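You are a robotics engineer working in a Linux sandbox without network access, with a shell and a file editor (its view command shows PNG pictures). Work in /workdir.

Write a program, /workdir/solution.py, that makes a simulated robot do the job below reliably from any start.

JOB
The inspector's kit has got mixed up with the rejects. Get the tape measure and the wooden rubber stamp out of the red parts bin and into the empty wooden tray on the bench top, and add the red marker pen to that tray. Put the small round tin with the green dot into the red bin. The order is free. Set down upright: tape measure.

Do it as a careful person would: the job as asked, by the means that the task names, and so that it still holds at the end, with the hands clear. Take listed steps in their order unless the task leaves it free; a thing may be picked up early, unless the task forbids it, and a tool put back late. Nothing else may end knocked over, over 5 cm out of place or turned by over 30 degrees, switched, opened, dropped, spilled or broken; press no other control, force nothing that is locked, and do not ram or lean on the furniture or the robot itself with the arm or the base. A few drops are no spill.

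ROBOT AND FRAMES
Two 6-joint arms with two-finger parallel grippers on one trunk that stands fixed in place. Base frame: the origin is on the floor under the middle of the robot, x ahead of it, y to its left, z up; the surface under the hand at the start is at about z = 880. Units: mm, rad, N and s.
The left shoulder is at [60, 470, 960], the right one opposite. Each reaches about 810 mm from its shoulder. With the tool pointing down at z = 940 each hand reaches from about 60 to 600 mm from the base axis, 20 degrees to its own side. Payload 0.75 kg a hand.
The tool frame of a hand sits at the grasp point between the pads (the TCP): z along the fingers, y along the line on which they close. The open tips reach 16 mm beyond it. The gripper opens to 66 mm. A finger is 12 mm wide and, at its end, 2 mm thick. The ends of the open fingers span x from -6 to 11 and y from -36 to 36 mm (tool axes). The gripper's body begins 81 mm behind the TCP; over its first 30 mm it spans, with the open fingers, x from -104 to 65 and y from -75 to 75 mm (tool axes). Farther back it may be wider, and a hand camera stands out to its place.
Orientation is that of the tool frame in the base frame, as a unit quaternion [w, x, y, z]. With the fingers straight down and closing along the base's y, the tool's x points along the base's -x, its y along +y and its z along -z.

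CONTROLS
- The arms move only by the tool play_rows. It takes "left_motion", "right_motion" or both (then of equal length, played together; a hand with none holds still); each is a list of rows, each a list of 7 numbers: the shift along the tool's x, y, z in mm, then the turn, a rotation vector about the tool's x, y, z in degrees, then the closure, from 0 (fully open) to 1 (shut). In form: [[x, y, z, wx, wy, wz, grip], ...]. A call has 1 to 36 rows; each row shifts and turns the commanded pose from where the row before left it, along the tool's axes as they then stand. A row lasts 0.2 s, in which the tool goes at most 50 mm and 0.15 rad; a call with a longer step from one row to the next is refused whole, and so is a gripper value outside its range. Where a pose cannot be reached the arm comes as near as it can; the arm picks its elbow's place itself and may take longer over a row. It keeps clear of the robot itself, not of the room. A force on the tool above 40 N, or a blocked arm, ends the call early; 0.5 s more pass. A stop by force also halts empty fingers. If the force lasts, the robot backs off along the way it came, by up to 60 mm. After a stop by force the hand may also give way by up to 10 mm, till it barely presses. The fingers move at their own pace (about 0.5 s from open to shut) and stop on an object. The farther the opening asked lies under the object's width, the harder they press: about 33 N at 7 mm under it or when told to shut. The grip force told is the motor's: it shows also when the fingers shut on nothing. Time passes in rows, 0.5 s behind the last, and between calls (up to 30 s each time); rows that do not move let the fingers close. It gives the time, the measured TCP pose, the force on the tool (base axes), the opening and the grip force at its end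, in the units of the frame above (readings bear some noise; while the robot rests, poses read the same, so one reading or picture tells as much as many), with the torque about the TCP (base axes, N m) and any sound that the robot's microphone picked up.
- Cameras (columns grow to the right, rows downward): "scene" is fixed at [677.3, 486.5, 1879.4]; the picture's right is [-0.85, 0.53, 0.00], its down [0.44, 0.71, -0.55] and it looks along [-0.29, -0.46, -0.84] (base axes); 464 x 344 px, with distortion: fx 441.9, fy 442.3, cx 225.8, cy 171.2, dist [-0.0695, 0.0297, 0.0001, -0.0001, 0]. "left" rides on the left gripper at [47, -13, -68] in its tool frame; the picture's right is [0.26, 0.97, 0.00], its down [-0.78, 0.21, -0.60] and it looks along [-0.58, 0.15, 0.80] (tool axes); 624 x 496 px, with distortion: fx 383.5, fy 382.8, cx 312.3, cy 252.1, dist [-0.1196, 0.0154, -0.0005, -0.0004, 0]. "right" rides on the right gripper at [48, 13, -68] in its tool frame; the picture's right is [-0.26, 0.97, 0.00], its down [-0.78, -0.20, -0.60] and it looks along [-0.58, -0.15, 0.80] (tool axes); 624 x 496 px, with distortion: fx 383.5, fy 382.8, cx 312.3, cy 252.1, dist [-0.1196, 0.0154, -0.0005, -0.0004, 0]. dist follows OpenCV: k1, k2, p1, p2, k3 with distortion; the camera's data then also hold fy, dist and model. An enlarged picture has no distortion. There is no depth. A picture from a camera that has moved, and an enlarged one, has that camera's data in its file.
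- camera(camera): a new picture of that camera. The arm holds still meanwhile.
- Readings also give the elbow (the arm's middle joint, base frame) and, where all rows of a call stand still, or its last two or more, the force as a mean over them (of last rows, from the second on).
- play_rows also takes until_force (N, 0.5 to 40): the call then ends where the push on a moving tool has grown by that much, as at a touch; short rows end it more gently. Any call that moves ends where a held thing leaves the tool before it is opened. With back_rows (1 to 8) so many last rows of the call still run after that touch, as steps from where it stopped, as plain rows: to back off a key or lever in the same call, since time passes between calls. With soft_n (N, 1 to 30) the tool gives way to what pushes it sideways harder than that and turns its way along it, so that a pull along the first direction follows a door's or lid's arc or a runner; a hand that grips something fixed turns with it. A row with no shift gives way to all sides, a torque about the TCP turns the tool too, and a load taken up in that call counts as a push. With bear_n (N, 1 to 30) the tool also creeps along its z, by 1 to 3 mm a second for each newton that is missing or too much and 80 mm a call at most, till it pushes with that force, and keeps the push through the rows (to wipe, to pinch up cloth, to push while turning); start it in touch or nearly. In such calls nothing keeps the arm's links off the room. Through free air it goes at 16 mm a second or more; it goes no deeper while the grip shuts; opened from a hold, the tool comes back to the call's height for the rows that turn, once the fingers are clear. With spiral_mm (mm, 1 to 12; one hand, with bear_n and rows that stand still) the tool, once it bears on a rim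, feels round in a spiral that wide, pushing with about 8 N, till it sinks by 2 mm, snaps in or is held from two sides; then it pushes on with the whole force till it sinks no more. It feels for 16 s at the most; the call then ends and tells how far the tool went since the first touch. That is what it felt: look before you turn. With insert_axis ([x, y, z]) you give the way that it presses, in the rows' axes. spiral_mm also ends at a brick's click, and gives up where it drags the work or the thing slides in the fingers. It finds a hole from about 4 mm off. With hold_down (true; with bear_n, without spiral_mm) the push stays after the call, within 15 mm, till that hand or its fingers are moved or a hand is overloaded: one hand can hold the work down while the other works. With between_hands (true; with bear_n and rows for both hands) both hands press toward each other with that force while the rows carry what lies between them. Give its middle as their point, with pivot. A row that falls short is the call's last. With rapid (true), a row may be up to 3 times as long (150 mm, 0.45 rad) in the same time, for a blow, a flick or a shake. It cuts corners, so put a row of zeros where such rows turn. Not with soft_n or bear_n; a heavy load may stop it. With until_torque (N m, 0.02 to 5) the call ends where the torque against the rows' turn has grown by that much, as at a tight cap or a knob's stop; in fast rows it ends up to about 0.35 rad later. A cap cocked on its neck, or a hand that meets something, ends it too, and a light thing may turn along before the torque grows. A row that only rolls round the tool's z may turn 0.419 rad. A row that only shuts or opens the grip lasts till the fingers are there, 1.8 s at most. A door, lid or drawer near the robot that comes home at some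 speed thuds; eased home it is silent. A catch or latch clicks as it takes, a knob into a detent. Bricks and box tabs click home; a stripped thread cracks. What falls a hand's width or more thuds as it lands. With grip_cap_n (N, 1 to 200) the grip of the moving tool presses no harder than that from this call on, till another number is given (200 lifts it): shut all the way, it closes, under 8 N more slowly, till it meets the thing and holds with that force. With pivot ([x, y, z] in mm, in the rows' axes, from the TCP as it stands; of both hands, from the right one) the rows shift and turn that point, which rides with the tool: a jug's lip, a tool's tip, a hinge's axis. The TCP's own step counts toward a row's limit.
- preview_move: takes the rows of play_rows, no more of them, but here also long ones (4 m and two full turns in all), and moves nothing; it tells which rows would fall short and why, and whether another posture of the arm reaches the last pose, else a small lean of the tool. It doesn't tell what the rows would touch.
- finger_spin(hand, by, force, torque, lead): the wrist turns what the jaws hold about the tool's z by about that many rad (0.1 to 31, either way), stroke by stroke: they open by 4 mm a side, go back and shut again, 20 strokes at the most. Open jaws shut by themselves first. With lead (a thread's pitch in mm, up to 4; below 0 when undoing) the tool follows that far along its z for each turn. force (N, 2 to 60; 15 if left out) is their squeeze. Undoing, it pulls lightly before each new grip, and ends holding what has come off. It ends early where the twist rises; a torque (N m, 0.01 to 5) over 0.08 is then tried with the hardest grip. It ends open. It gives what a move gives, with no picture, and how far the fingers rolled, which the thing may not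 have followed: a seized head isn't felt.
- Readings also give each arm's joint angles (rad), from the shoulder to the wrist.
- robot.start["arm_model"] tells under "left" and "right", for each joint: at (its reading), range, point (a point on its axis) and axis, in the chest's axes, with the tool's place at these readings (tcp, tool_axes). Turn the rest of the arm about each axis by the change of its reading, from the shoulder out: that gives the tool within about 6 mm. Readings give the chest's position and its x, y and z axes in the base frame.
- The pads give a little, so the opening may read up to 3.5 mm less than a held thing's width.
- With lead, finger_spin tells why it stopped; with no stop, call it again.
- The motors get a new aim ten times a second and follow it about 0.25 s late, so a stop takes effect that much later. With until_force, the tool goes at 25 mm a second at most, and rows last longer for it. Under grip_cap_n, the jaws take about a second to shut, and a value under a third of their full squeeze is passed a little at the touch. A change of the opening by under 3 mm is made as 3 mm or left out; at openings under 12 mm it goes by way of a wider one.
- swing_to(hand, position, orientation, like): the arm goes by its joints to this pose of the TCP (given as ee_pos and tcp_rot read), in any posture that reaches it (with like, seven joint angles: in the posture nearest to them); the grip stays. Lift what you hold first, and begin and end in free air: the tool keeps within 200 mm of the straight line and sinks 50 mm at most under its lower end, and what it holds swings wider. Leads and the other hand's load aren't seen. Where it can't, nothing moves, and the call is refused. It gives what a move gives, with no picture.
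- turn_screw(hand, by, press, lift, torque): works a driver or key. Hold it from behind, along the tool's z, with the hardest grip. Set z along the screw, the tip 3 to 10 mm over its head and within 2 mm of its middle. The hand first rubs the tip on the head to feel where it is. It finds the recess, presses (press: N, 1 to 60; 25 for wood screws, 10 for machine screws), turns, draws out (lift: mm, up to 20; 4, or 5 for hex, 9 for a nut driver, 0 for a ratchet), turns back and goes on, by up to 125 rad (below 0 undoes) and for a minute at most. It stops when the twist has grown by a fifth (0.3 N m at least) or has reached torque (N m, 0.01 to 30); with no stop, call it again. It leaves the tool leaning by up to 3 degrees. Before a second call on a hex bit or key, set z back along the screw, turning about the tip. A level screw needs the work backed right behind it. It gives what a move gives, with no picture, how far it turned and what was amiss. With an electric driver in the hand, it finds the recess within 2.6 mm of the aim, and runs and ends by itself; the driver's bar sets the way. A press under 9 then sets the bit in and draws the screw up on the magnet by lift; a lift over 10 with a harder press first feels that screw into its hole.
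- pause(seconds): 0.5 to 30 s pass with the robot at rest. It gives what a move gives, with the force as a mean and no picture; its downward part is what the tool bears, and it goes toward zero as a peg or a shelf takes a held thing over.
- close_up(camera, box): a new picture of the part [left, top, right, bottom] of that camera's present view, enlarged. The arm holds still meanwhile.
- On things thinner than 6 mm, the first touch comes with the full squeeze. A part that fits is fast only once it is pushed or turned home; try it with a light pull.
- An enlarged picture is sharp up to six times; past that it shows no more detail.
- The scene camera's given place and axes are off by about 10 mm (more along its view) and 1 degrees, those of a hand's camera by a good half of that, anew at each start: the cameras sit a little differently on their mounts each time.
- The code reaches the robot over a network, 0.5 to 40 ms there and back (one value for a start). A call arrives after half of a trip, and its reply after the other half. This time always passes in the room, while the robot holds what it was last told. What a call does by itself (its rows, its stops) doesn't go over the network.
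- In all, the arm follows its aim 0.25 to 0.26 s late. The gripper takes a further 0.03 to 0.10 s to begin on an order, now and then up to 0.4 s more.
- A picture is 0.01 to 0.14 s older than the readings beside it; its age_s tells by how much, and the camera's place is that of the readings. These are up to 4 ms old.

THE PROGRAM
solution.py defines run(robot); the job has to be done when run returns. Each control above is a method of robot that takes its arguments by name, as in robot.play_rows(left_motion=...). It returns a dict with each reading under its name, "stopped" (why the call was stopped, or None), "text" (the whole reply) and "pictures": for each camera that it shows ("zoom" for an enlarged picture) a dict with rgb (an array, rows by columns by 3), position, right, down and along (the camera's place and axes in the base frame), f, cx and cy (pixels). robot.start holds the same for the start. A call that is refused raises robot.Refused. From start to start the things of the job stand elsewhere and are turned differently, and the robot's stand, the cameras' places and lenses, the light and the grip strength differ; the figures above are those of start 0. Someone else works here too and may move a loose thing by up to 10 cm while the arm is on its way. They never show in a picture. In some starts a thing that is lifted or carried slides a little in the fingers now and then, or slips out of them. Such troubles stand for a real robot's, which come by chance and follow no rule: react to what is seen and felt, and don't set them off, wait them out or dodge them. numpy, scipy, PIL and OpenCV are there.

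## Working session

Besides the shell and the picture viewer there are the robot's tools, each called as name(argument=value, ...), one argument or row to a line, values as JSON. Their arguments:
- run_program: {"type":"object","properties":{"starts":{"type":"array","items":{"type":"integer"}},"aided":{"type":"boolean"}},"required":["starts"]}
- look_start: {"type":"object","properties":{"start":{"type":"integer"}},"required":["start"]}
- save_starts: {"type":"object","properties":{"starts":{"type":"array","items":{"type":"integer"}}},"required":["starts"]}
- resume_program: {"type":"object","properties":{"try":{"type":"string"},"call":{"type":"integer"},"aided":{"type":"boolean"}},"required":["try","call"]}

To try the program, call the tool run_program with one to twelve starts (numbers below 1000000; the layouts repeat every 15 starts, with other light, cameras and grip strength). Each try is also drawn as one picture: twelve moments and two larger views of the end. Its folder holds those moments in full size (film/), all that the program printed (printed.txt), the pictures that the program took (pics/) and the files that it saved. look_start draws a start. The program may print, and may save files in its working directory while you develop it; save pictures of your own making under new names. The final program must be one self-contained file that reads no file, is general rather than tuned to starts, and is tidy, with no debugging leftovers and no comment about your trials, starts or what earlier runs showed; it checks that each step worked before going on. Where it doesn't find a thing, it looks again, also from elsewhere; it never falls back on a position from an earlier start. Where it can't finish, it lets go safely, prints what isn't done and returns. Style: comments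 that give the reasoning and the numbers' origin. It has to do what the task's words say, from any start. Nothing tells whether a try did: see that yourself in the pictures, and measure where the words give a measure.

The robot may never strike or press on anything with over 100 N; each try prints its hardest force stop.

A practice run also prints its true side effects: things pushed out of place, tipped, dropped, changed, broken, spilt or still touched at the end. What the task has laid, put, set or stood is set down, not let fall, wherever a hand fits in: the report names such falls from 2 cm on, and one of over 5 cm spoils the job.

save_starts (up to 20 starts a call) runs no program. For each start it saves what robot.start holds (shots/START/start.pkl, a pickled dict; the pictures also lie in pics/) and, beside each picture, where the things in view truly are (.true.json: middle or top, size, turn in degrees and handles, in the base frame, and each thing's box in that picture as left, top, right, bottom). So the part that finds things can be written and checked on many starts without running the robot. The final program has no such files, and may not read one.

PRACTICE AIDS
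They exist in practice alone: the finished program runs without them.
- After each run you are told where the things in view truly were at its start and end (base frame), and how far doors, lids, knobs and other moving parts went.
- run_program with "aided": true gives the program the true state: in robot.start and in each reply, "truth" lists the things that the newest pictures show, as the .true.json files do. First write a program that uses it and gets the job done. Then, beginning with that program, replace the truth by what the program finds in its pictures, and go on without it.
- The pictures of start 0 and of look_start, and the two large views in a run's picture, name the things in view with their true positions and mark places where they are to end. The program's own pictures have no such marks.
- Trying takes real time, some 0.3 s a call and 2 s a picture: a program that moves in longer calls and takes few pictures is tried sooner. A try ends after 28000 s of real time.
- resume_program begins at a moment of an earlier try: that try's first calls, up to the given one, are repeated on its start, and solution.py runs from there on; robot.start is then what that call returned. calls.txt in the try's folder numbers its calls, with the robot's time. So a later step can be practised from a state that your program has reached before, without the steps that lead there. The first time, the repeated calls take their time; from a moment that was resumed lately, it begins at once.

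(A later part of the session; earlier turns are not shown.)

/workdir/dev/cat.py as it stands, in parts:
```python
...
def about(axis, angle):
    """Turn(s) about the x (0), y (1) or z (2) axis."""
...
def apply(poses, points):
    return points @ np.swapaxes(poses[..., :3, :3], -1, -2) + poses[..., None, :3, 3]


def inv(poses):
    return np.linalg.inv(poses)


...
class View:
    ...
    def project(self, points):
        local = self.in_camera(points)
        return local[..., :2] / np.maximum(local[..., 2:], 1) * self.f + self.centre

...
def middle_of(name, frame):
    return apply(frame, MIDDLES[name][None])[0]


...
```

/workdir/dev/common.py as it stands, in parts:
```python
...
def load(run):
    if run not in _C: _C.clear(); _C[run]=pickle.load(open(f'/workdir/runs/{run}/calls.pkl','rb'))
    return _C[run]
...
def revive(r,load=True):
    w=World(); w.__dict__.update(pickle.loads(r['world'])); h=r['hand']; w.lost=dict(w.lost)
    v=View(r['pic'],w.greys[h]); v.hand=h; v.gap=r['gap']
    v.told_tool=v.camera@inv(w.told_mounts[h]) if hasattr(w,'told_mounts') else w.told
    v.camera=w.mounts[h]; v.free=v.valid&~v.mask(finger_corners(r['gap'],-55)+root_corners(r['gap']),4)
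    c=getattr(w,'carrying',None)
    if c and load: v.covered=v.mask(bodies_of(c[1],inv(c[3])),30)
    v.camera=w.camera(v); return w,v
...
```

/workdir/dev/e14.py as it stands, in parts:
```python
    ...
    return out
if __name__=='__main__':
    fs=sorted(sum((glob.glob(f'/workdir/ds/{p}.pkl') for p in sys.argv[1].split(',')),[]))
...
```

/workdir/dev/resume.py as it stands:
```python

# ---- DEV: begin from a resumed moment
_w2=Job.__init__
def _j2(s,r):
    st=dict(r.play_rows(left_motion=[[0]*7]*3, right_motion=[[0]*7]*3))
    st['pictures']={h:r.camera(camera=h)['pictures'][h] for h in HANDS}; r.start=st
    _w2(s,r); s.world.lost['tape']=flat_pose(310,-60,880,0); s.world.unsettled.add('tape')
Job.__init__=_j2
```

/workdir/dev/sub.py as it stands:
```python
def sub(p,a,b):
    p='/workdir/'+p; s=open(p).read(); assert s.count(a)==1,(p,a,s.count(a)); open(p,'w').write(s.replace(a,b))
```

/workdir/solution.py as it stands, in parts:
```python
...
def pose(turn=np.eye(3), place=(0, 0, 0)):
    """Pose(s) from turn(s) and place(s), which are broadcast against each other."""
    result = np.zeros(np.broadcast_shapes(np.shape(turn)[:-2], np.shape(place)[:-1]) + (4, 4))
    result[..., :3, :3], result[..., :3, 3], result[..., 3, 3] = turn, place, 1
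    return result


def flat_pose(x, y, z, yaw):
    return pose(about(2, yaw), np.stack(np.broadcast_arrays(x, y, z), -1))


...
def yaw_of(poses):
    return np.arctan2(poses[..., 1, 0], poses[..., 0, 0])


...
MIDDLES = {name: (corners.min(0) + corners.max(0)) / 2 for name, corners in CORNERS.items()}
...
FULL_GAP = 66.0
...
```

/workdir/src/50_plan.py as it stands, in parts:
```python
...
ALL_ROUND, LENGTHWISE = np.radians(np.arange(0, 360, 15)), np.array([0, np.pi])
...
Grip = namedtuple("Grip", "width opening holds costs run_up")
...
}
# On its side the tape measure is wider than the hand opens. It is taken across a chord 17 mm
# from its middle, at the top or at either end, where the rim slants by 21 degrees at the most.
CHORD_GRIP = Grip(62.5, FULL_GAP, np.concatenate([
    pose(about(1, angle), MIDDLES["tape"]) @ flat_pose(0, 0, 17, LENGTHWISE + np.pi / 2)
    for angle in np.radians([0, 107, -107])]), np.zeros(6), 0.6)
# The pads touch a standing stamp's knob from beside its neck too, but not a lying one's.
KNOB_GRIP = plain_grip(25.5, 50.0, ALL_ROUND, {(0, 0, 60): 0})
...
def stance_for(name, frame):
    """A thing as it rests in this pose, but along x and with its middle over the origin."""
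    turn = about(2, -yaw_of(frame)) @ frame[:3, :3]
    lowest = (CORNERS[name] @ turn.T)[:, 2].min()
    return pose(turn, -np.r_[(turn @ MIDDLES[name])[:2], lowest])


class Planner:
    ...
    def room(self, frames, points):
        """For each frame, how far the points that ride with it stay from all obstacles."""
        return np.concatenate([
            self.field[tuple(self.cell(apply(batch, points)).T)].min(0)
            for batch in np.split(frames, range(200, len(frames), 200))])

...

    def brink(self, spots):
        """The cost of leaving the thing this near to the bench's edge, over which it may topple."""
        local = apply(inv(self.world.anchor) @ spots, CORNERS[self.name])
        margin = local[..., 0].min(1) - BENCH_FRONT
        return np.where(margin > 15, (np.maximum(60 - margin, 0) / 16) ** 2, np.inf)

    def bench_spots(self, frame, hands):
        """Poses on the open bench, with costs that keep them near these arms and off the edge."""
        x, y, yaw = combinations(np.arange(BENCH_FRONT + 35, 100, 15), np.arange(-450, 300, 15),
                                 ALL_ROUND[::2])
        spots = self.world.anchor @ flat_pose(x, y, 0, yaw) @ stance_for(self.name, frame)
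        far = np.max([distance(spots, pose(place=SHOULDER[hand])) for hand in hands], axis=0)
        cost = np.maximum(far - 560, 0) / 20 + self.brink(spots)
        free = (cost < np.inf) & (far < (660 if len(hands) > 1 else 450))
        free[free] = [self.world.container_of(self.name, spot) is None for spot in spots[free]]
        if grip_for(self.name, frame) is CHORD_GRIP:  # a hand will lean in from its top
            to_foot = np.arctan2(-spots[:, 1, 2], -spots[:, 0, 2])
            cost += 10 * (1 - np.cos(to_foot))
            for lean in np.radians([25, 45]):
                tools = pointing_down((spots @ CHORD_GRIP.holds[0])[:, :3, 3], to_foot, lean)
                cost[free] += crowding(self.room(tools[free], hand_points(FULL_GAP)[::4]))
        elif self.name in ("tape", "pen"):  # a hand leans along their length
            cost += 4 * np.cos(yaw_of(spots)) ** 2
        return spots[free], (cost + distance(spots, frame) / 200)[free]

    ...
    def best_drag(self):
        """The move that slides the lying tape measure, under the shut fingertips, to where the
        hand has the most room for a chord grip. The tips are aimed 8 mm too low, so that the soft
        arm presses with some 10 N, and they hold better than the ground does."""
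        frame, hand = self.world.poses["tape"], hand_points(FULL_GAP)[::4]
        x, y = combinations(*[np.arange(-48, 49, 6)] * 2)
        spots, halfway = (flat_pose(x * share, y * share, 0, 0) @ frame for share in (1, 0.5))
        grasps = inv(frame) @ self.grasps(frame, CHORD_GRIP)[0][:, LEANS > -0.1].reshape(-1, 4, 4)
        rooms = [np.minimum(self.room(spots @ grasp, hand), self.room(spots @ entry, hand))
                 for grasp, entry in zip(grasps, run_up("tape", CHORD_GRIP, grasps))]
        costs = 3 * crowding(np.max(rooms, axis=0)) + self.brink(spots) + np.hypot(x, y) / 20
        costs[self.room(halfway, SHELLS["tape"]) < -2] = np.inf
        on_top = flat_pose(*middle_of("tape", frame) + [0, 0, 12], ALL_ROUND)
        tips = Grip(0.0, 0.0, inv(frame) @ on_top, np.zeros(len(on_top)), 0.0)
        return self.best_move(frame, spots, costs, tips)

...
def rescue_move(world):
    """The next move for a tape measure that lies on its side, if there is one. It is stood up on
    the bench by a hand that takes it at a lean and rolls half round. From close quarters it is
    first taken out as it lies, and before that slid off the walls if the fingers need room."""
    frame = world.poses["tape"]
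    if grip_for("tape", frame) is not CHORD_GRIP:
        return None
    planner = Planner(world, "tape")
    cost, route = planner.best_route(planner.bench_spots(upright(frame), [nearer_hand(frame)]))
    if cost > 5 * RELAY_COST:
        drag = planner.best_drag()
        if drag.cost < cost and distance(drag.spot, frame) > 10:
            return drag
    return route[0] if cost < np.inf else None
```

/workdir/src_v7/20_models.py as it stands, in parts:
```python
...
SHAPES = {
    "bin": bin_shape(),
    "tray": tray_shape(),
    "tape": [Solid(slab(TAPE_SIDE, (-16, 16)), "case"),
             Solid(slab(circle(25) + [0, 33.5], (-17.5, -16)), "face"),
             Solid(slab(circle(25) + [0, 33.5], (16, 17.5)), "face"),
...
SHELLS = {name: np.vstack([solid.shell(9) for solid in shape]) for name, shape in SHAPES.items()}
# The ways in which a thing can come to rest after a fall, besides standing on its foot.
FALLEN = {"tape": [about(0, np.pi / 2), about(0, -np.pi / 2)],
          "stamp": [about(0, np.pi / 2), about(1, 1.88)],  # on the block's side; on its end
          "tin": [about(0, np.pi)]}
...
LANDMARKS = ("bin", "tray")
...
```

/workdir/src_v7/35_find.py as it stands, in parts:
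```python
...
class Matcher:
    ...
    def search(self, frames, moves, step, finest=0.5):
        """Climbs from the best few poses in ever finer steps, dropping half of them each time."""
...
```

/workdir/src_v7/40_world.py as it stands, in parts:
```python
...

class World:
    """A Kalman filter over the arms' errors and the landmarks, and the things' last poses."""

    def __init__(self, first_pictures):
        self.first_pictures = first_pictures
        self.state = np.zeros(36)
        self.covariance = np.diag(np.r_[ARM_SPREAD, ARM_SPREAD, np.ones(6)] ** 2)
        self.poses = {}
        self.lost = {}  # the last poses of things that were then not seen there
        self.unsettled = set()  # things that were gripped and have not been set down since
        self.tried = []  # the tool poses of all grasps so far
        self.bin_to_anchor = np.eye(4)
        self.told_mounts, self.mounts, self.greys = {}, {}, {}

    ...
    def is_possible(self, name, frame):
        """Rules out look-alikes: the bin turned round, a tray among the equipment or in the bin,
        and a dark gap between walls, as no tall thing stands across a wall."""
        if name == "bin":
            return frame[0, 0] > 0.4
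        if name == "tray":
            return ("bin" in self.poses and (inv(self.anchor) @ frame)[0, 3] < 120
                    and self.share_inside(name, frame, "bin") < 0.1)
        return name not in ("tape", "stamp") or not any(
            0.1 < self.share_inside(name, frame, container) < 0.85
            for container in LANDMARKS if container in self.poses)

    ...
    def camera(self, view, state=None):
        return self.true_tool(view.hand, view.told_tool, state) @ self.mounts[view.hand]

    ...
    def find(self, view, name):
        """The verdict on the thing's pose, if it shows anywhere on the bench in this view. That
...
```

```bash
cd /workdir; grep -l "'world'" dev/*.py; cat dev/t50.py | head -40; for d in runs/0[234]*; do [ -f $d/trace.txt ] && n=$(grep "TRUTH tape" $d/trace.txt | awk '{t=$(NF>9?8:NF-1)} {if ($0 !~ /held/ && $(NF-1)>20) c++} END{print c+0}') && [ $n -gt 0 ] && echo -n "$d:$n "; done
```

```text
dev/a7.py
dev/a8.py
dev/common.py
dev/ds.py
dev/e13.py
dev/e14.py
dev/t21.py
dev/t40.py
dev/t52.py
dev/t61.py
dev/t63.py
dev/trace.py
from common import *
r=record('027_start227',61); w,v=revive(r); up=w.find(v,'tape').frame
ev=evidence_for(v,'tape',w.poses,w.anchor)
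def show(tag,vd):
    m=w.matcher(v,'tape',[vd.frame],24); m.judge(vd.frame)
    print(tag,f'score {vd.score:.2f} q {vd.quality:.2f} share {vd.share:.2f}',m.means[1:4],middle_of('tape',vd.frame).round(),np.degrees(yaw_of(vd.frame)).round(),w.is_possible('tape',vd.frame))
ims=[]
for k,st in enumerate([np.eye(3)]+FALLEN['tape']):
    for f in w.candidates(v,'tape',st,ev): vd=w.refine(v,'tape',f,ev); show(k,vd)
for s in (1,-1):
    f=pose(about(2,np.radians(-106))@about(0,s*np.pi/2)); f[:3,3]=[342+1,155-2.7,900]-f[:3,:3]@MIDDLES['tape']; f=w.resting('tape',f)
    vd=w.refine(v,'tape',f,ev); show(f'true{s}',vd); ims.append(draw(v,bodies_of('tape',vd.frame))[40:220,150:350])
ims+=[draw(v,bodies_of('tape',up))[40:220,150:350],ev_img(v,ev)[40:220,150:350]]
grid(ims,4,1.8)
r=record('027_start221',236); w,v=revive(r); known=w.lost['tray']; w.poses['tray']=known
m=w.matcher(v,'tray',[known],110); t=m.judge(known); print('tray there',t.score,t.quality,t.share,'near',m.search([known],w.slides('tray'),24,6)[::2], 'find',w.find(v,'tray').score)
for n in (241,247,252):
    w,v=revive(record('027_start221',n)); w.find(v,'tray'); print(n,w.best.score,w.best.quality,w.best.share)
runs/020_start16:2 runs/021_start16:7 runs/022_start16:1 runs/023_start16:6 runs/024_start16:13 runs/025_start16:6 runs/027_start224:1 runs/032_start227:2 runs/033_start227:14 runs/034_start227:5 runs/037_start244:21 runs/040_start300:5 
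```

```bash
cd /workdir; cat dev/common.py; ls runs/039_start300/ runs/040_start300
```

```text
import sys, pickle, time, glob
sys.path.insert(0,'/workdir/dev')
src=''.join(open(f).read() for f in sorted(glob.glob('/workdir/src/*.py')))
src=src.replace("        # The containers and the tin's dot are told","        self.means = np.array([0, edges, main, second, seen[3] / (sizes[3] + 1)])\n        # The containers and the tin's dot are told").replace("        return best if best.quality","        self.best = best\n        return best if best.quality")
open('/workdir/dev/cat.py','w').write(src)
from cat import *
World.__init__.__defaults__=({},)
def grid(ims,n,scale=1,path='/workdir/viz/a.png'):
    H=max(i.shape[0] for i in ims);W=max(i.shape[1] for i in ims)
    ims=[np.pad(i,((0,H-i.shape[0]),(0,W-i.shape[1]),(0,0))) for i in ims]; ims+=[np.zeros_like(ims[0])]*(-len(ims)%n)
    g=np.vstack([np.hstack(ims[k:k+n]) for k in range(0,len(ims),n)])
    cv2.imwrite(path,cv2.resize(g,None,fx=scale,fy=scale,interpolation=cv2.INTER_AREA))
def bgr(v): return ((255*np.clip(v.rgb[:,:,::-1]/255.,0,1)**0.7).astype(np.uint8)*v.valid[...,None]).copy()
def draw(v,bodies,im=None,col=(0,255,0),spacing=3):
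    if im is None: im=bgr(v)
    X,N=v.outline(bodies,spacing)
    for u in v.project(X): cv2.circle(im,tuple(np.round(u).astype(int)),0,col,-1)
    return im
def tr(r,name,key='centre'):
    for t in r['truth']:
        if name in t['name'] and key in t: return t
np.set_printoptions(suppress=True,linewidth=200,precision=2)
_C={}
def load(run):
    if run not in _C: _C.clear(); _C[run]=pickle.load(open(f'/workdir/runs/{run}/calls.pkl','rb'))
    return _C[run]
def looks(run): return [kw[0][0] for k,kw,r in load(run) if k=='world']
def replay(run,n):
    """world and view just after look n"""
    C=load(run)
    for i,(k,kw,r) in enumerate(C):
        if k=='world' and kw[0][0]==n:
            _,h,gap,st=kw[0]; w=World.__new__(World); w.__dict__=pickle.loads(st); w.notes=[]; reply=C[i-1][2]
            v=View(reply['pictures'][h],w.greys[h]); v.hand=h; v.gap=gap; v.camera=w.mounts[h]; v.free=v.valid&~v.mask(finger_corners(gap,-55),4); v.camera=w.camera(v); v.reply=reply
            return w,v
def ev_img(v,e):
    a=list(e.values()); a=(a+a)[:2]
    return (np.dstack([a[1],a[0],a[0]])*v.free[...,None]*127+127).astype(np.uint8)

def records(pattern='*'):
    for f in sorted(glob.glob(f'/workdir/ds/{pattern}.pkl')): yield from pickle.load(open(f,'rb'))
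def record(run,n): return [r for r in records(run) if r['n']==n][0]
def revive(r,load=True):
    w=World(); w.__dict__.update(pickle.loads(r['world'])); h=r['hand']; w.lost=dict(w.lost)
    v=View(r['pic'],w.greys[h]); v.hand=h; v.gap=r['gap']
    v.told_tool=v.camera@inv(w.told_mounts[h]) if hasattr(w,'told_mounts') else w.told
    v.camera=w.mounts[h]; v.free=v.valid&~v.mask(finger_corners(r['gap'],-55)+root_corners(r['gap']),4)
    c=getattr(w,'carrying',None)
    if c and load: v.covered=v.mask(bodies_of(c[1],inv(c[3])),30)
    v.camera=w.camera(v); return w,v
def true_frame(w,name,t):
    c,yaw,tilt,fz=t
    if tilt>8 and name!='pen': return None
    f=flat_pose(c[0],c[1],880.,np.radians(yaw+90*(name in LANDMARKS))); f=w.resting(name,f)
    return f if abs(middle_of(name,f)[2]-c[2])<5 else None
runs/039_start300/:
calls.pkl
calls.txt
film
film.png
ov
pics
printed.txt
solution.py
trace.txt

runs/040_start300:
calls.pkl
calls.txt
film
film.png
ov
pics
printed.txt
solution.py
trace.txt
```

```bash
cd /workdir; cp -r src src_v8; PYTHONPATH=dev python3 - <<'E'
from sub import sub
sub('src/20_models.py','''FALLEN = {"tape": [about(0, np.pi / 2), about(0, -np.pi / 2)],
''','''FALLEN = {"tape": [*about(0, np.radians([90, -90, 55, -55]))],  # flat; leaning on something
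''')
sub('src/40_world.py','''        """Rules out look-alikes: the bin turned round, a tray among the equipment or in the bin,
        and a dark gap between walls, as no tall thing stands across a wall."""
''','''        """Rules out look-alikes: the bin turned round, a tray among the equipment or in the bin,
        a lean on nothing, and a dark gap between walls, as no tall thing stands across a wall."""
''')
sub('src/40_world.py','''        return name not in ("tape", "stamp") or not any(
''','''        if name == "tape" and is_leaning(frame):
            return abs(min(solid.gap(apply(inv(self.poses[other]) @ frame, SHELLS[name])).min()
                           for other in set(self.poses) - {name}
                           for solid in SHAPES[other][other in LANDMARKS:])) < 6
        return name not in ("tape", "stamp") or not any(
''')
sub('src/40_world.py','''class World:
''','''def is_leaning(frame):
    return 0.1 < frame[2, 2] < 0.9


class World:
''')
E
cat > dev/t70.py <<'E'
from common import *
import cat, sys
from multiprocessing import Pool
def cases(run):
    C=pickle.load(open(f'/workdir/runs/{run}/calls.pkl','rb')); out=[]
    for i,(k,kw,r) in enumerate(C):
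        if k!='world': continue
        n,h,gap,st=kw[0]; d=pickle.loads(st); reply=C[i-1][2]
        t=[t for t in reply.get('truth',[]) if 'tape' in t['name'] and 'centre' in t]
        if not t or d.get('carrying') or 'bin' not in d['poses'] or 'tray' not in d['poses'] or 'told_mounts' not in d: continue
        t=t[0]
        if t['tilt']>20 or 'tape' in d.get('unsettled',()): out.append(dict(run=run,n=n,hand=h,gap=gap,world=st,pic=reply['pictures'][h],t=t))
    return out
def job(r):
    w,v=revive(r); t=r['t']; w.unsettled={'tape'}; w.poses.pop('tape',None); w.lost['tape']=np.eye(4); s=f"{r['run']} {r['n']:3d} camz {v.camera[2,3]:.0f} true {np.round(t['centre'])} tilt {t['tilt']:3d}"
    px=v.project(np.array([t['centre']],float))[0]
    if not(20<px[0]<600 and 20<px[1]<470): return None
    full=cat.FALLEN['tape']
    for st in (full[:2],full):
        cat.FALLEN['tape']=st; vd=w.find(v,'tape')
        s+=' | none' if vd.frame is None else f" | tilt {np.degrees(np.arccos(vd.frame[2,2].clip(-1,1))):3.0f} q{vd.quality:.2f} err {np.linalg.norm(middle_of('tape',vd.frame)-t['centre']):3.0f}"
    cat.FALLEN['tape']=full
    return s
if __name__=='__main__':
    R=[c for run in sys.argv[1:] for c in cases(run)]; print(len(R))
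    with Pool(2) as p:
        for s in p.imap(job,R):
            if s: print(s,flush=True)
E
cd dev; time python3 t70.py 040_start300 039_start300 033_start227 034_start227 037_start244
```

```text
< truncated: earlier output is in /tmp/bash_jobs.1000/8880862593b8/stdout >
 true [350. 267. 896.] tilt  90 | tilt  90 q1.16 err   3 | tilt  90 q1.16 err   3
034_start227   6 camz 1216 true [342. 155. 900.] tilt  90 | none | none
034_start227  10 camz 1211 true [342. 155. 900.] tilt  90 | tilt  90 q2.35 err   4 | tilt  90 q2.35 err   4
034_start227  22 camz 1210 true [342. 155. 900.] tilt  90 | tilt  90 q2.37 err   6 | tilt  90 q2.37 err   6
034_start227  25 camz 1226 true [342. 155. 900.] tilt  90 | none | none
034_start227  31 camz 1211 true [342. 155. 900.] tilt  90 | tilt  90 q2.34 err   7 | tilt  90 q2.34 err   7
034_start227  35 camz 1052 true [342. 155. 900.] tilt  90 | tilt  90 q2.43 err   6 | tilt  90 q2.43 err   6
034_start227  45 camz 1214 true [371. 132. 900.] tilt  90 | tilt  90 q2.06 err   7 | tilt  90 q2.06 err   7
034_start227  50 camz 1037 true [371. 132. 900.] tilt  90 | tilt  90 q2.09 err   7 | tilt  90 q2.09 err   7
034_start227  57 camz 984 true [369. 134. 900.] tilt  90 | tilt  90 q1.80 err   5 | tilt  90 q1.80 err   5
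034_start227  80 camz 1042 true [435. 329. 896.] tilt  90 | tilt  90 q1.87 err   7 | tilt  90 q1.87 err   7
034_start227  84 camz 1053 true [435. 329. 896.] tilt  90 | tilt  90 q1.56 err   6 | tilt  90 q1.56 err   6
034_start227  90 camz 996 true [435. 329. 896.] tilt  90 | tilt  90 q1.35 err   3 | tilt  90 q1.35 err   3
037_start244 133 camz 1218 true [440. 226. 896.] tilt  90 | tilt   0 q1.78 err  19 | tilt   0 q1.78 err  19
037_start244 136 camz 1072 true [440. 226. 896.] tilt  90 | tilt  90 q1.63 err   9 | tilt  90 q1.63 err   9
037_start244 140 camz 1038 true [440. 226. 896.] tilt  90 | tilt   0 q1.50 err  33 | tilt   0 q1.50 err  33
037_start244 146 camz 981 true [440. 228. 896.] tilt  90 | tilt  90 q2.06 err  10 | tilt  90 q2.06 err  10
037_start244 168 camz 1045 true [349. 234. 896.] tilt  90 | tilt   0 q1.55 err  23 | tilt   0 q1.55 err  23
037_start244 172 camz 1058 true [349. 234. 896.] tilt  90 | tilt  90 q1.68 err   5 | tilt  90 q1.68 err   5
037_start244 177 camz 1002 true [349. 235. 896.] tilt  90 | tilt  90 q1.71 err   8 | tilt  90 q1.71 err   8
037_start244 185 camz 1219 true [359. 234. 896.] tilt  90 | tilt  90 q2.00 err   7 | tilt  90 q2.00 err   7
037_start244 188 camz 1047 true [359. 234. 896.] tilt  90 | tilt  90 q1.46 err   8 | tilt  90 q1.46 err   8
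037_start244 193 camz 990 true [360. 233. 896.] tilt  90 | tilt  90 q1.70 err   9 | tilt  90 q1.70 err   9
037_start244 215 camz 1056 true [347. 231. 896.] tilt  90 | tilt  90 q1.53 err   7 | tilt  90 q1.53 err   7
037_start244 219 camz 1059 true [347. 231. 896.] tilt  90 | tilt  90 q1.69 err   6 | tilt  90 q1.69 err   6
037_start244 224 camz 1002 true [348. 232. 896.] tilt  90 | tilt  90 q1.59 err   8 | tilt  90 q1.59 err   8
037_start244 232 camz 1217 true [369. 234. 896.] tilt  90 | tilt  90 q1.94 err   7 | tilt  90 q1.94 err   7
037_start244 235 camz 1032 true [369. 234. 896.] tilt  90 | tilt  90 q2.08 err   6 | tilt  90 q2.08 err   6
037_start244 237 camz 1029 true [369. 234. 896.] tilt  90 | tilt  90 q2.13 err   6 | tilt  90 q2.13 err   6
037_start244 245 camz 976 true [369. 234. 896.] tilt  90 | tilt  90 q2.25 err   7 | tilt  90 q2.25 err   7
037_start244 266 camz 1042 true [347. 230. 896.] tilt  90 | tilt  90 q2.17 err   8 | tilt  90 q2.17 err   8
037_start244 269 camz 1055 true [347. 230. 896.] tilt  90 | tilt  90 q1.54 err   5 | tilt  90 q1.54 err   5
037_start244 271 camz 1056 true [347. 230. 896.] tilt  90 | tilt  90 q1.59 err   6 | tilt  90 q1.59 err   6
037_start244 277 camz 1001 true [348. 230. 896.] tilt  90 | tilt  90 q1.71 err   7 | tilt  90 q1.71 err   7
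037_start244 285 camz 1217 true [361. 229. 896.] tilt  90 | tilt  90 q1.99 err   6 | tilt  90 q1.99 err   6
037_start244 295 camz 968 true [359. 229. 896.] tilt  90 | tilt  90 q2.03 err   8 | tilt  90 q2.03 err   8
037_start244 320 camz 1059 true [345. 231. 896.] tilt  90 | tilt  90 q1.51 err   5 | tilt  90 q1.51 err   5
037_start244 325 camz 1002 true [346. 232. 896.] tilt  90 | tilt  90 q1.49 err   7 | tilt  90 q1.49 err   7
Still running in the background as job /tmp/bash_jobs.1000/8880862593b8 (pid 12930).
```

```bash
sleep 20; head -32 /tmp/bash_jobs.1000/8880862593b8/stdout; tail -3 /tmp/bash_jobs.1000/8880862593b8/stdout; cat /tmp/bash_jobs.1000/8880862593b8/stderr
```

```text
93
040_start300  11 camz 1232 true [306. -74. 913.] tilt  54 | tilt  90 q1.57 err  25 | tilt  55 q1.69 err   4
040_start300  56 camz 1082 true [306. -74. 913.] tilt  55 | none | tilt  55 q2.32 err   9
040_start300  63 camz 1210 true [306. -74. 913.] tilt  55 | tilt   0 q1.78 err   7 | tilt  55 q2.14 err   7
040_start300  68 camz 1065 true [306. -74. 913.] tilt  55 | none | tilt  55 q2.17 err   8
040_start300  71 camz 1066 true [306. -74. 913.] tilt  55 | none | tilt  55 q2.19 err   8
040_start300  74 camz 1212 true [306. -74. 913.] tilt  55 | tilt   0 q1.59 err   2 | tilt  55 q2.12 err   8
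040_start300  77 camz 1067 true [306. -74. 913.] tilt  55 | tilt   0 q1.42 err   5 | tilt  55 q2.19 err   8
040_start300  81 camz 1075 true [306. -74. 913.] tilt  55 | tilt   0 q1.89 err   6 | tilt  55 q2.11 err   8
040_start300  86 camz 1063 true [306. -74. 913.] tilt  55 | none | tilt  55 q2.17 err   8
040_start300  91 camz 1012 true [299. -74. 910.] tilt  61 | tilt  90 q2.02 err  14 | tilt  55 q2.04 err   7
040_start300  97 camz 1224 true [299. -68. 910.] tilt  61 | tilt  90 q1.76 err  14 | tilt  90 q1.76 err  14
040_start300  99 camz 1217 true [299. -68. 910.] tilt  61 | tilt  90 q2.02 err  15 | tilt  55 q2.10 err   7
040_start300 101 camz 1216 true [299. -68. 910.] tilt  61 | tilt  90 q1.73 err  13 | tilt  90 q1.73 err  13
040_start300 103 camz 1229 true [299. -68. 910.] tilt  61 | tilt  90 q1.74 err  14 | tilt  90 q1.74 err  14
040_start300 105 camz 1217 true [299. -68. 910.] tilt  61 | tilt  90 q2.08 err  15 | tilt  55 q2.09 err   7
040_start300 140 camz 1014 true [299. -68. 910.] tilt  61 | none | none
033_start227   6 camz 1216 true [342. 155. 900.] tilt  90 | none | none
033_start227  10 camz 1211 true [342. 155. 900.] tilt  90 | tilt  90 q2.35 err   4 | tilt  90 q2.35 err   4
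033_start227  22 camz 1210 true [342. 155. 900.] tilt  90 | tilt  90 q2.34 err   7 | tilt  90 q2.34 err   7
033_start227  25 camz 1224 true [342. 155. 900.] tilt  90 | none | none
033_start227  31 camz 1211 true [342. 155. 900.] tilt  90 | tilt  90 q2.32 err   7 | tilt  90 q2.32 err   7
033_start227  36 camz 1062 true [342. 155. 900.] tilt  90 | tilt  90 q2.41 err   6 | tilt  90 q2.41 err   6
033_start227  50 camz 1214 true [377. 128. 900.] tilt  90 | none | none
033_start227  54 camz 1209 true [377. 128. 900.] tilt  90 | tilt  90 q2.29 err   7 | tilt  90 q2.29 err   7
033_start227  59 camz 1061 true [377. 128. 900.] tilt  90 | tilt  90 q2.51 err   6 | tilt  90 q2.51 err   6
033_start227  68 camz 1214 true [403. 100. 900.] tilt  90 | tilt  90 q2.04 err   6 | tilt  90 q2.04 err   6
033_start227  71 camz 1035 true [403. 100. 900.] tilt  90 | tilt  90 q1.88 err   4 | tilt  90 q1.88 err   4
033_start227  74 camz 1033 true [403. 100. 900.] tilt  90 | tilt  90 q2.11 err   7 | tilt  90 q2.11 err   7
033_start227  81 camz 978 true [401. 102. 900.] tilt  90 | tilt  90 q1.77 err   4 | tilt  90 q1.77 err   4
033_start227 106 camz 1039 true [333. 260. 896.] tilt  90 | none | none
033_start227 110 camz 1051 true [333. 260. 896.] tilt  90 | tilt  90 q1.33 err   6 | tilt  90 q1.33 err   6
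037_start244 335 camz 1219 true [357. 257. 913.] tilt   1 | tilt   0 q2.53 err   9 | tilt   0 q2.53 err   9
037_start244 339 camz 1071 true [357. 257. 913.] tilt   1 | tilt   0 q2.23 err   8 | tilt   0 q2.23 err   8
037_start244 344 camz 1016 true [357. 257. 913.] tilt   1 | tilt   0 q1.79 err   7 | tilt   0 q1.79 err   7

real	9m50.054s
user	19m7.510s
sys	0m1.589s
```

```bash
cd /workdir; grep -v 040_ /tmp/bash_jobs.1000/8880862593b8/stdout | grep -c "tilt  55"; grep 039_ /tmp/bash_jobs.1000/8880862593b8/stdout; PYTHONPATH=dev python3 - <<'E'
from sub import sub
f='src/50_plan.py'
sub('src/40_world.py','''if name == "tape" and is_leaning(frame):''','''if is_leaning(frame):''')
sub(f,'''    """A thing as it rests in this pose, but along x and with its middle over the origin."""
    turn = about(2, -yaw_of(frame)) @ frame[:3, :3]
''','''    """A thing as it rests in this pose, but along x and with its middle over the origin."""
    turn = about(2, -yaw_of(frame)) @ frame[:3, :3]
    if is_leaning(frame):  # away from its support it has to lie flat
        turn = about(0, np.copysign(np.pi / 2, frame[2, 1]))
''')
sub(f,'''    def brink(self, spots):
        """The cost of leaving the thing this near to the bench's edge, over which it may topple."""
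''','''    def brink(self, spots, least):
        """The cost of leaving the thing this near to the bench's edge, over which it may topple."""
''')
sub(f,'np.where(margin > 15,','np.where(margin > least,')
sub(f,'/ 20 + self.brink(spots)\n','/ 20 + self.brink(spots, 15)\n')
sub(f,'+ self.brink(spots) + np.hypot','+ self.brink(spots, 0) + np.hypot')
sub(f,'''"""The next move for a tape measure that lies on its side, if there is one. It is stood up on
    the bench by a hand that takes it at a lean and rolls half round. From close quarters it is
    first taken out as it lies, and before that slid off the walls if the fingers need room."""''','''"""The next move for a tape measure that has toppled, if there is one. It is stood up on the
    bench by a hand that takes it at a lean and rolls half round. From close quarters it is first
    taken out and laid down, and before that slid off the walls if the fingers need room."""''')
E
awk 'length>100{print FILENAME": "FNR}' src/*.py; ./mk.sh && cat dev/resume.py >> solution.py
```

```text
0
1877 solution.py
```

resume_program(
  try="038_start300",
  call=101,
  aided=true,
)

```text
start 300: the program ran to its end; ended at 934 s after 302 calls; force stops 0; side effects: none; picture: runs/041_start300/film.png
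truly, at the start (base frame, mm): tape measure middle [380.0, 70.0, 917.0], turned -90.0 degrees; wooden tray top [449.0, -99.0, 884.0], turned 91.0 degrees; rubber stamp middle [465.0, 70.0, 923.0], turned -90.0 degrees; marker pen middle [453.0, -427.0, 889.0], turned 83.0 degrees; green-dot desiccant tin middle [296.0, 277.0, 887.0], turned -125.0 degrees; bench scale tare button middle [561.0, 370.0, 944.0], slid to -0.0 (shut 0.0, open 2.0); brass cartridge middle [592.0, -560.0, 893.0], turned 3.0 degrees; brass cartridge middle [614.0, -560.0, 893.0], turned 3.0 degrees; right bench drawer middle [399.0, -450.0, 752.0], slid to 0.0 (shut 0.0, open 360.0); left bench drawer middle [399.0, 450.0, 752.0], slid to 0.0 (shut 0.0, open 360.0); brass cartridge middle [592.0, -300.0, 897.0], turned 3.0 degrees; metal frame middle [700.0, -300.0, 1045.0], turned -90.0 degrees; brass cartridge middle [635.0, -560.0, 893.0], turned 3.0 degrees; lot card middle [600.0, 640.0, 881.0], turned -90.0 degrees; brass cartridge middle [614.0, -300.0, 897.0], turned 3.0 degrees; brass cartridge middle [657.0, -560.0, 893.0], turned 3.0 degrees
truly, at the end (base frame, mm): tape measure middle [418.0, -78.0, 922.0], turned -1.0 degrees; wooden tray top [473.0, -101.0, 884.0], turned 88.0 degrees; rubber stamp middle [504.0, -78.0, 928.0], turned -17.0 degrees; marker pen middle [466.0, -121.0, 898.0], turned 179.0 degrees; green-dot desiccant tin middle [412.0, 54.0, 891.0], turned -95.0 degrees; reject bin top [416.0, 72.0, 884.0], turned -90.0 degrees; bench scale tare button middle [561.0, 370.0, 944.0], slid to -0.0 (shut 0.0, open 2.0); brass cartridge middle [592.0, -300.0, 897.0], turned 3.0 degrees; brass cartridge middle [592.0, -560.0, 893.0], turned 3.0 degrees; brass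 cartridge middle [614.0, -560.0, 893.0], turned 3.0 degrees; right bench drawer middle [399.0, -450.0, 752.0], slid to 0.0 (shut 0.0, open 360.0); left bench drawer middle [399.0, 450.0, 752.0], slid to 0.0 (shut 0.0, open 360.0); metal frame middle [700.0, -300.0, 1045.0], turned -90.0 degrees; brass cartridge middle [614.0, -300.0, 897.0], turned 3.0 degrees; brass cartridge middle [635.0, -300.0, 897.0], turned 3.0 degrees; brass cartridge middle [635.0, -560.0, 893.0], turned 3.0 degrees
truly, parts that move: bench scale tare button slides from 0 (shut) to 2 (open) mm: -0 at the start, -0 to -0 on the way, -0 at the end; right bench drawer slides from 0 (shut) to 360 (open) mm: 0 at the start, 0 to 0 on the way, 0 at the end; left bench drawer slides from 0 (shut) to 360 (open) mm: 0 at the start, 0 to 0 on the way, 0 at the end
the tape measure lies otherwise than planned for
the tape measure slipped out of the fingers
the tape measure slipped out of the fingers
the tin is not between the fingers
the tin lies otherwise than planned for
```

```bash
cd /workdir; grep "===\|SETBACK\|TRUTH tape\|TRUTH tray\|sight tape\|missing tape" runs/041_start300/trace.txt | cut -c1-125 | awk '!(/TRUTH tape/ && /held/ && (++k%4))' | head -75
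```

```text
[1]    TRUTH tape [306.0, -74.0, 913.0] -89.0 54 880.0
[1]    TRUTH tray [451.0, -99.0, 893.0] 91.0 0 880.0
[11]    sight tape [313.9 -79.5 912.3] 80 tilt 55 q0.92 s0.06 FOUND q1.79
[14] === PICK tape right cost 2 z50 spot [ 359.2 -232.8  880. ]
[21]    sight tape [312.8 -75.  912.3] -88 tilt 55 q1.42 s1.00 FOUND q2.02
[21] SETBACK home_in the tape measure lies otherwise than planned for
[21] === PICK tape right cost 18 z51 spot [ 410.9 -230.6  880. ]
[27]    sight tape [312.8 -75.2 912.3] -87 tilt 55 q2.41 s0.82 FOUND q2.44
[32]    TRUTH tape [306.0, -74.0, 913.0] -89.0 55 880.0
[33]    sight tape [312.  -75.5 912.3] -89 tilt 55 q2.47 s0.82 FOUND q2.62
[34]    TRUTH tape [306.0, -75.0, 912.0] -89.0 55 880.0
[34]    TRUTH tray [452.0, -99.0, 893.0] 91.0 0 880.0
[35] SETBACK reach the tape measure slipped out of the fingers
[41]    sight tape [295.  -76.8 913.5] -87 tilt 0 q1.88 s1.00 FOUND q1.89
[41] === PICK tape right cost 16 z39 spot [401.9 -76.9 889. ]
[44]    sight tape [292.  -76.8 913.5] -86 tilt 0 q2.53 s1.00 FOUND q2.57
[50]    sight tape [292.  -76.8 913.5] -84 tilt 0 q2.49 s1.00 FOUND q2.49
[51]    TRUTH tape [289.0, -75.0, 914.0] -87.0 0 880.0
[52] === PUT right
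[54]    TRUTH tape [313.0, -57.0, 911.0] -91.0 59 880.0 | held-model [ 22.  16. -80.] tilt 1 gap 0.0
[54]    TRUTH tray [462.0, -100.0, 893.0] 89.0 0 880.0
[54] SETBACK reach the tape measure slipped out of the fingers
[60]    sight tape [319.2 -58.  912.3] -90 tilt 55 q1.70 s1.00 FOUND q2.10
[60] === PICK tape right cost 29 z40 spot [ 267.7 -106.   893.1]
[64]    sight tape [321.2 -58.3 912.3] -87 tilt 55 q2.05 s0.76 FOUND q2.06
[67] === DRAG
[68]    TRUTH tape [314.0, -55.0, 896.0] -94.0 90 880.0
[68]    TRUTH tray [473.0, -101.0, 893.0] 88.0 0 880.0
[74]    sight tape [319.5 -57.6 897.5] 86 tilt 90 q1.76 s1.00 FOUND q2.03
[74] === PICK tape right cost 8 z34 spot [274.1 -55.2 897.5]
[78]    sight tape [320.5 -57.6 897.5] 86 tilt 90 q1.45 s0.55 
[82] === DRAG
[83]    TRUTH tape [304.0, -55.0, 896.0] -95.0 90 880.0
[89]    sight tape [308.9 -56.7 897.5] 86 tilt 90 q1.65 s1.00 FOUND q1.87
[89] === PICK tape right cost 8 z29 spot [ 381.3 -231.1  897.5]
[92]    sight tape [309.9 -56.7 897.5] 86 tilt 90 q1.13 s1.00 FOUND q1.15
[97]    TRUTH tape [305.0, -55.0, 896.0] -95.0 90 880.0
[98]    sight tape [312.1 -53.5 897.5] 86 tilt 90 q1.25 s0.95 FOUND q1.42
[99]    TRUTH tape [305.0, -54.0, 896.0] -95.0 90 880.0
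[100] === PUT right
[103]    TRUTH tape [346.0, -230.0, 1049.0] 86.0 89 1032.0 | held-model [-3.  1. -3.] tilt 90 gap 64.5
[108]    TRUTH tape [347.0, -231.0, 915.0] 86.0 89 897.0 | held-model [-4.  1. -3.] tilt 90 gap 64.5
[112]    TRUTH tape [348.0, -231.0, 899.0] 86.0 89 881.0 | held-model [-4.  1. -3.] tilt 90 gap 64.5
[118]    TRUTH tape [349.0, -231.0, 896.0] 85.0 90 880.0
[121]    sight tape [ 350.9 -231.4  897.5] -95 tilt 90 q1.55 s1.00 
[121] === PICK tape right cost 3 z50 spot [ 334.  -231.7  880. ]
[124]    sight tape [ 350.9 -231.6  897.5] -97 tilt 90 q1.31 s1.00 
[131]    TRUTH tape [349.0, -230.0, 896.0] 85.0 90 880.0
[132]    sight tape [ 350.9 -223.5  897.5] -96 tilt 90 q1.29 s0.92 
[133]    TRUTH tape [349.0, -229.0, 896.0] 85.0 90 880.0
[134]    TRUTH tape [350.0, -229.0, 917.0] 84.0 90 901.0 | held-model [-2.  2. -2.] tilt 90 gap 63.9
[134] === PUT right
[139]    TRUTH tape [331.0, -228.0, 937.0] 90.0 5 901.0 | held-model [-5.  3. -4.] tilt 3 gap 63.3
[143]    TRUTH tape [333.0, -228.0, 924.0] 90.0 5 887.0 | held-model [-5.  2. -3.] tilt 3 gap 63.3
[147]    TRUTH tape [331.0, -228.0, 915.0] 90.0 4 879.0 | held-model [-5.  3. -4.] tilt 3 gap 63.3
[149]    TRUTH tape [331.0, -228.0, 913.0] 90.0 1 880.0
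[153] === PICK tape right cost 4 z35 spot [423.8 -76.6 889. ]
[156]    sight tape [ 333.9 -229.2  913.5] -91 tilt 0 q1.89 s1.00 
[162]    sight tape [ 333.9 -229.2  913.5] -89 tilt 0 q2.08 s0.98 
[163]    TRUTH tape [329.0, -228.0, 913.0] 90.0 1 880.0
[164] === PUT right
[167]    TRUTH tape [420.0, -74.0, 984.0] -1.0 0 950.0 | held-model [-4.  1. -0.] tilt 0 gap 31.5
[172]    TRUTH tape [419.0, -76.0, 943.0] -1.0 0 909.0 | held-model [-5.  2. -1.] tilt 0 gap 31.5
[176]    TRUTH tape [419.0, -77.0, 928.0] -1.0 0 895.0 | held-model [-5.  1. -1.] tilt 0 gap 31.5
[180]    TRUTH tape [418.0, -78.0, 923.0] -1.0 0 889.0 | held-model [-5.  2.  0.] tilt 1 gap 31.5
[181]    TRUTH tape [418.0, -78.0, 922.0] -1.0 1 889.0
[184]    sight tape [423.3 -78.7 922.5] 178 tilt 0 q2.29 s0.99 
[184] === PICK stamp left cost 12 z46 spot [303.3 -66.6 880. ]
[199] === PUT left
[217] === PICK stamp right cost 5 z46 spot [508.9 -80.3 889. ]
[230] === PUT right
[235]    sight tape [422.8 -81.5 922.5] 179 tilt 0 q2.07 s0.77 
[250]    sight tape [420.7 -78.4 922.5] 177 tilt 0 q1.98 s0.79 
[250] === PICK tin left cost 3 z7 spot [418.8  52.9 884. ]
[263] SETBACK pick the tin is not between the fingers
```

```bash
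cd /workdir; grep -n -A4 "^TAPE_SIDE" src/20_models.py; grep -n "^PAD" src/*.py; python3 - <<'E'
import glob,re
for f in sorted(glob.glob('runs/0[234]*/trace.txt')):
    L=open(f).read().splitlines(); cur=None
    for i,l in enumerate(L):
        if '=== PICK' in l: cur=l.split(); lean=None
        m=re.search(r'move \w+ .* lean(-?\d+)',l)
        if m: lean=m[1]
        m=re.search(r'opening \w+ 0 -> ([\d.]+) ([\d.]+)',l)
        if m and cur and cur[3]=='tape' and float(m[1])>45:
            nxt=next((x for x in L[i+1:] if 'SETBACK' in x or ' touch ' in x),'')
            print(f[5:-10],l.split()[0],cur[7],'lean',lean,'gap',m[1],'F',m[2],'->',nxt[:60])
E
```

```text
43:TAPE_SIDE = np.vstack([circle(33.5) + [0, 33.5], [(-35, 0), (35, 0), (35, 24), (-35, 24)]])
44-SHAPES = {
45-    "bin": bin_shape(),
46-    "tray": tray_shape(),
47-    "tape": [Solid(slab(TAPE_SIDE, (-16, 16)), "case"),
src/20_models.py:77:PAD = np.array([4.0, 0.0, 11.0])  # the middle between the pads, 5 mm behind the tips
023_start16 [44] z29 lean 10 gap 64.8 F 26.3 -> 
024_start16 [26] z29 lean 15 gap 64.8 F 26.3 -> [43] touch left err [ 2.2 -1.1 -0.5] 1.2deg
024_start16 [58] z29 lean 0 gap 62.9 F 26.6 -> 
025_start16 [44] z29 lean 20 gap 65.4 F 25.6 -> [62] touch left err [ 2.4 -1.1 -0.9] 1.1deg
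025_start16 [81] z50 lean -20 gap 63.5 F 26.4 -> [98] touch left err [ 4.2 -0.7 -2. ] 1.9deg
033_start227 [82] z29 lean 10 gap 65.1 F 28.3 -> [101] touch left err [ 2.2 -3.2 -0.1] 1.0deg
033_start227 [120] z50 lean -25 gap 63.5 F 27.9 -> [121] SETBACK reach the tape measure slipped out of the fing
033_start227 [138] z50 lean -40 gap 62.4 F 27.9 -> [139] SETBACK reach the tape measure slipped out of the fing
033_start227 [155] z51 lean -25 gap 63.7 F 28.1 -> [170] touch left err [ 1.8 -0.4  2.6] 1.3deg
034_start227 [58] z29 lean 5 gap 65.3 F 26.1 -> [75] touch left err [ 2.6 -1.8 -1. ] 0.6deg
034_start227 [91] z51 lean -25 gap 63.7 F 27.8 -> [107] touch left err [ 3.5 -2.   1.9] 1.4deg
037_start244 [147] z29 lean 10 gap 65.2 F 22.9 -> [163] touch left err [ 2.2 -1.4 -0.3] 0.6deg
037_start244 [178] z50 lean -35 gap 63.2 F 23.7 -> [179] SETBACK reach the tape measure slipped out of the fing
037_start244 [194] z29 lean -0 gap 63.5 F 23.6 -> [210] touch left err [ 1.4 -0.4 -2.3] 1.2deg
037_start244 [225] z50 lean -20 gap 62.8 F 24.1 -> [226] SETBACK reach the tape measure slipped out of the fing
037_start244 [246] z29 lean 15 gap 61.5 F 23.9 -> [261] touch left err [ 3. -2.  0.] 1.0deg
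037_start244 [278] z50 lean -40 gap 62.8 F 23.8 -> [279] SETBACK reach the tape measure slipped out of the fing
037_start244 [296] z29 lean 20 gap 65.0 F 24.2 -> [312] touch left err [ 2.1 -1.6 -0.4] 1.3deg
037_start244 [326] z50 lean -20 gap 63.2 F 23.4 -> [329] SETBACK reach the tape measure slipped out of the fing
041_start300 [34] z51 lean 5 gap 63.0 F 33.1 -> [35] SETBACK reach the tape measure slipped out of the finge
041_start300 [99] z29 lean -15 gap 65.1 F 29.7 -> [116] touch right err [ 3.7 -0.1  0.9] 1.3deg
041_start300 [133] z50 lean -30 gap 63.9 F 32.9 -> [148] touch right err [1.6 0.2 5.4] 2.7deg
```

```bash
cd /workdir; PYTHONPATH=dev python3 - <<'E'
from sub import sub
sub('src/50_plan.py','''# On its side the tape measure is wider than the hand opens. It is taken across a chord 17 mm
# from its middle, at the top or at either end, where the rim slants by 21 degrees at the most.
CHORD_GRIP = Grip(62.5, FULL_GAP, np.concatenate([
    pose(about(1, angle), MIDDLES["tape"]) @ flat_pose(0, 0, 17, LENGTHWISE + np.pi / 2)
    for angle in np.radians([0, 107, -107])]), np.zeros(6), 0.6)
''','''# On its side the tape measure is wider than the hand opens. It is taken at the top or at either
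# end, across the longest chord that fits (65 mm), as its rim slants least there: about 15 degrees.
CHORD_GRIP = Grip(64.0, FULL_GAP, np.concatenate([
    pose(about(1, angle), MIDDLES["tape"]) @ flat_pose(0, 0, out, LENGTHWISE + np.pi / 2)
    for angle, out in zip(np.radians([0, 107, -107]), (13.5, 17, 17))]), np.zeros(6), 0.75)
''')
E
awk 'length>100{print FILENAME": "FNR}' src/*.py; ./mk.sh && cat dev/resume.py >> solution.py; sed -n 130,134p runs/037_start244/calls.txt; sed -n 1,3p runs/033_start227/calls.txt
```

```text
1877 solution.py
130 257.5 s play_rows
131 258.9 s play_rows
132 263.1 s play_rows
133 263.1 s camera
134 273.8 s play_rows
1 4.6 s play_rows
2 6.0 s play_rows
3 6.0 s camera
```

resume_program(
  try="037_start244",
  call=133,
  aided=true,
)

```text
start 244: the program ran to its end; ended at 624 s after 166 calls; force stops 0; side effects: none; picture: runs/042_start244/film.png
truly, at the start (base frame, mm): tape measure middle [380.0, 70.0, 917.0], turned -90.0 degrees; wooden tray top [409.0, -111.0, 884.0], turned 99.0 degrees; rubber stamp middle [465.0, 70.0, 923.0], turned -90.0 degrees; marker pen middle [432.0, -421.0, 889.0], turned 138.0 degrees; green-dot desiccant tin middle [342.0, 317.0, 887.0], turned 131.0 degrees; empty wooden tray middle [409.0, -111.0, 893.0], turned 99.0 degrees; bench scale tare button middle [561.0, 370.0, 944.0], slid to -0.0 (shut 0.0, open 2.0); reject bin middle [420.0, 70.0, 942.0], turned -90.0 degrees; left bench drawer middle [399.0, 450.0, 752.0], slid to 0.0 (shut 0.0, open 360.0)
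truly, at the end (base frame, mm): tape measure middle [341.0, -92.0, 922.0], turned 174.0 degrees; wooden tray top [409.0, -111.0, 884.0], turned 99.0 degrees; rubber stamp middle [415.0, -88.0, 928.0], turned 174.0 degrees; marker pen middle [419.0, -131.0, 898.0], turned -170.0 degrees; green-dot desiccant tin middle [417.0, 89.0, 891.0], turned -138.0 degrees; reject bin top [417.0, 72.0, 884.0], turned -90.0 degrees; bench scale tare button middle [561.0, 370.0, 944.0], slid to -0.0 (shut 0.0, open 2.0); brass cartridge middle [592.0, -300.0, 897.0], turned 3.0 degrees; brass cartridge middle [592.0, -560.0, 893.0], turned 3.0 degrees; left bench drawer middle [399.0, 450.0, 752.0], slid to 0.0 (shut 0.0, open 360.0); brass cartridge middle [614.0, -560.0, 893.0], turned 3.0 degrees; right bench drawer middle [399.0, -450.0, 752.0], slid to 0.0 (shut 0.0, open 360.0); metal frame middle [700.0, -300.0, 1045.0], turned -90.0 degrees; brass cartridge middle [614.0, -300.0, 897.0], turned 3.0 degrees; brass cartridge middle [635.0, -300.0, 897.0], turned 3.0 degrees; brass cartridge middle [635.0, -560.0, 893.0], turned 3.0 degrees
truly, parts that move: bench scale tare button slides from 0 (shut) to 2 (open) mm: -0 at the start, -0 to -0 on the way, -0 at the end; left bench drawer slides from 0 (shut) to 360 (open) mm: 0 at the start, 0 to 0 on the way, 0 at the end; right bench drawer slides from 0 (shut) to 360 (open) mm: 0 at the start, 0 to 0 on the way, 0 at the end
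the tin slipped out of the fingers
```

resume_program(
  try="038_start300",
  call=101,
  aided=true,
)

```text
start 300: the program ran to its end; ended at 2470 s after 645 calls; force stops 2, the hardest at 40 N; side effects: tape measure tipped; tape measure on the floor; tape measure was dropped, not set down; picture: runs/043_start300/film.png
truly, at the start (base frame, mm): tape measure middle [380.0, 70.0, 917.0], turned -90.0 degrees; wooden tray top [449.0, -99.0, 884.0], turned 91.0 degrees; rubber stamp middle [465.0, 70.0, 923.0], turned -90.0 degrees; marker pen middle [453.0, -427.0, 889.0], turned 83.0 degrees; green-dot desiccant tin middle [296.0, 277.0, 887.0], turned -125.0 degrees; bench scale tare button middle [561.0, 370.0, 944.0], slid to -0.0 (shut 0.0, open 2.0); brass cartridge middle [592.0, -560.0, 893.0], turned 3.0 degrees; brass cartridge middle [614.0, -560.0, 893.0], turned 3.0 degrees; right bench drawer middle [399.0, -450.0, 752.0], slid to 0.0 (shut 0.0, open 360.0); left bench drawer middle [399.0, 450.0, 752.0], slid to 0.0 (shut 0.0, open 360.0); brass cartridge middle [592.0, -300.0, 897.0], turned 3.0 degrees; metal frame middle [700.0, -300.0, 1045.0], turned -90.0 degrees; brass cartridge middle [635.0, -560.0, 893.0], turned 3.0 degrees; lot card middle [600.0, 640.0, 881.0], turned -90.0 degrees; brass cartridge middle [614.0, -300.0, 897.0], turned 3.0 degrees; brass cartridge middle [657.0, -560.0, 893.0], turned 3.0 degrees
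truly, at the end (base frame, mm): tape measure middle [13.0, -367.0, 34.0], turned 14.0 degrees; wooden tray top [452.0, -99.0, 884.0], turned 91.0 degrees; rubber stamp middle [374.0, -71.0, 928.0], turned 1.0 degrees; marker pen middle [447.0, -119.0, 898.0], turned -179.0 degrees; green-dot desiccant tin middle [414.0, 53.0, 891.0], turned 115.0 degrees; reject bin top [420.0, 70.0, 884.0], turned -90.0 degrees; bench scale tare button middle [561.0, 370.0, 944.0], slid to -0.0 (shut 0.0, open 2.0); brass cartridge middle [592.0, -300.0, 897.0], turned 3.0 degrees; brass cartridge middle [592.0, -560.0, 893.0], turned 3.0 degrees; brass cartridge middle [614.0, -560.0, 893.0], turned 3.0 degrees; right bench drawer middle [399.0, -450.0, 752.0], slid to 0.0 (shut 0.0, open 360.0); left bench drawer middle [399.0, 450.0, 752.0], slid to 0.0 (shut 0.0, open 360.0); metal frame middle [700.0, -300.0, 1045.0], turned -90.0 degrees; brass cartridge middle [614.0, -300.0, 897.0], turned 3.0 degrees; brass cartridge middle [635.0, -300.0, 897.0], turned 3.0 degrees; brass cartridge middle [635.0, -560.0, 893.0], turned 3.0 degrees
truly, parts that move: bench scale tare button slides from 0 (shut) to 2 (open) mm: -0 at the start, -0 to -0 on the way, -0 at the end; right bench drawer slides from 0 (shut) to 360 (open) mm: 0 at the start, 0 to 0 on the way, 0 at the end; left bench drawer slides from 0 (shut) to 360 (open) mm: 0 at the start, 0 to 0 on the way, 0 at the end
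the fingers missed the tape measure
the tape measure slipped out of the fingers
Not done: the tape measure was not seen in its place in the tray.
```

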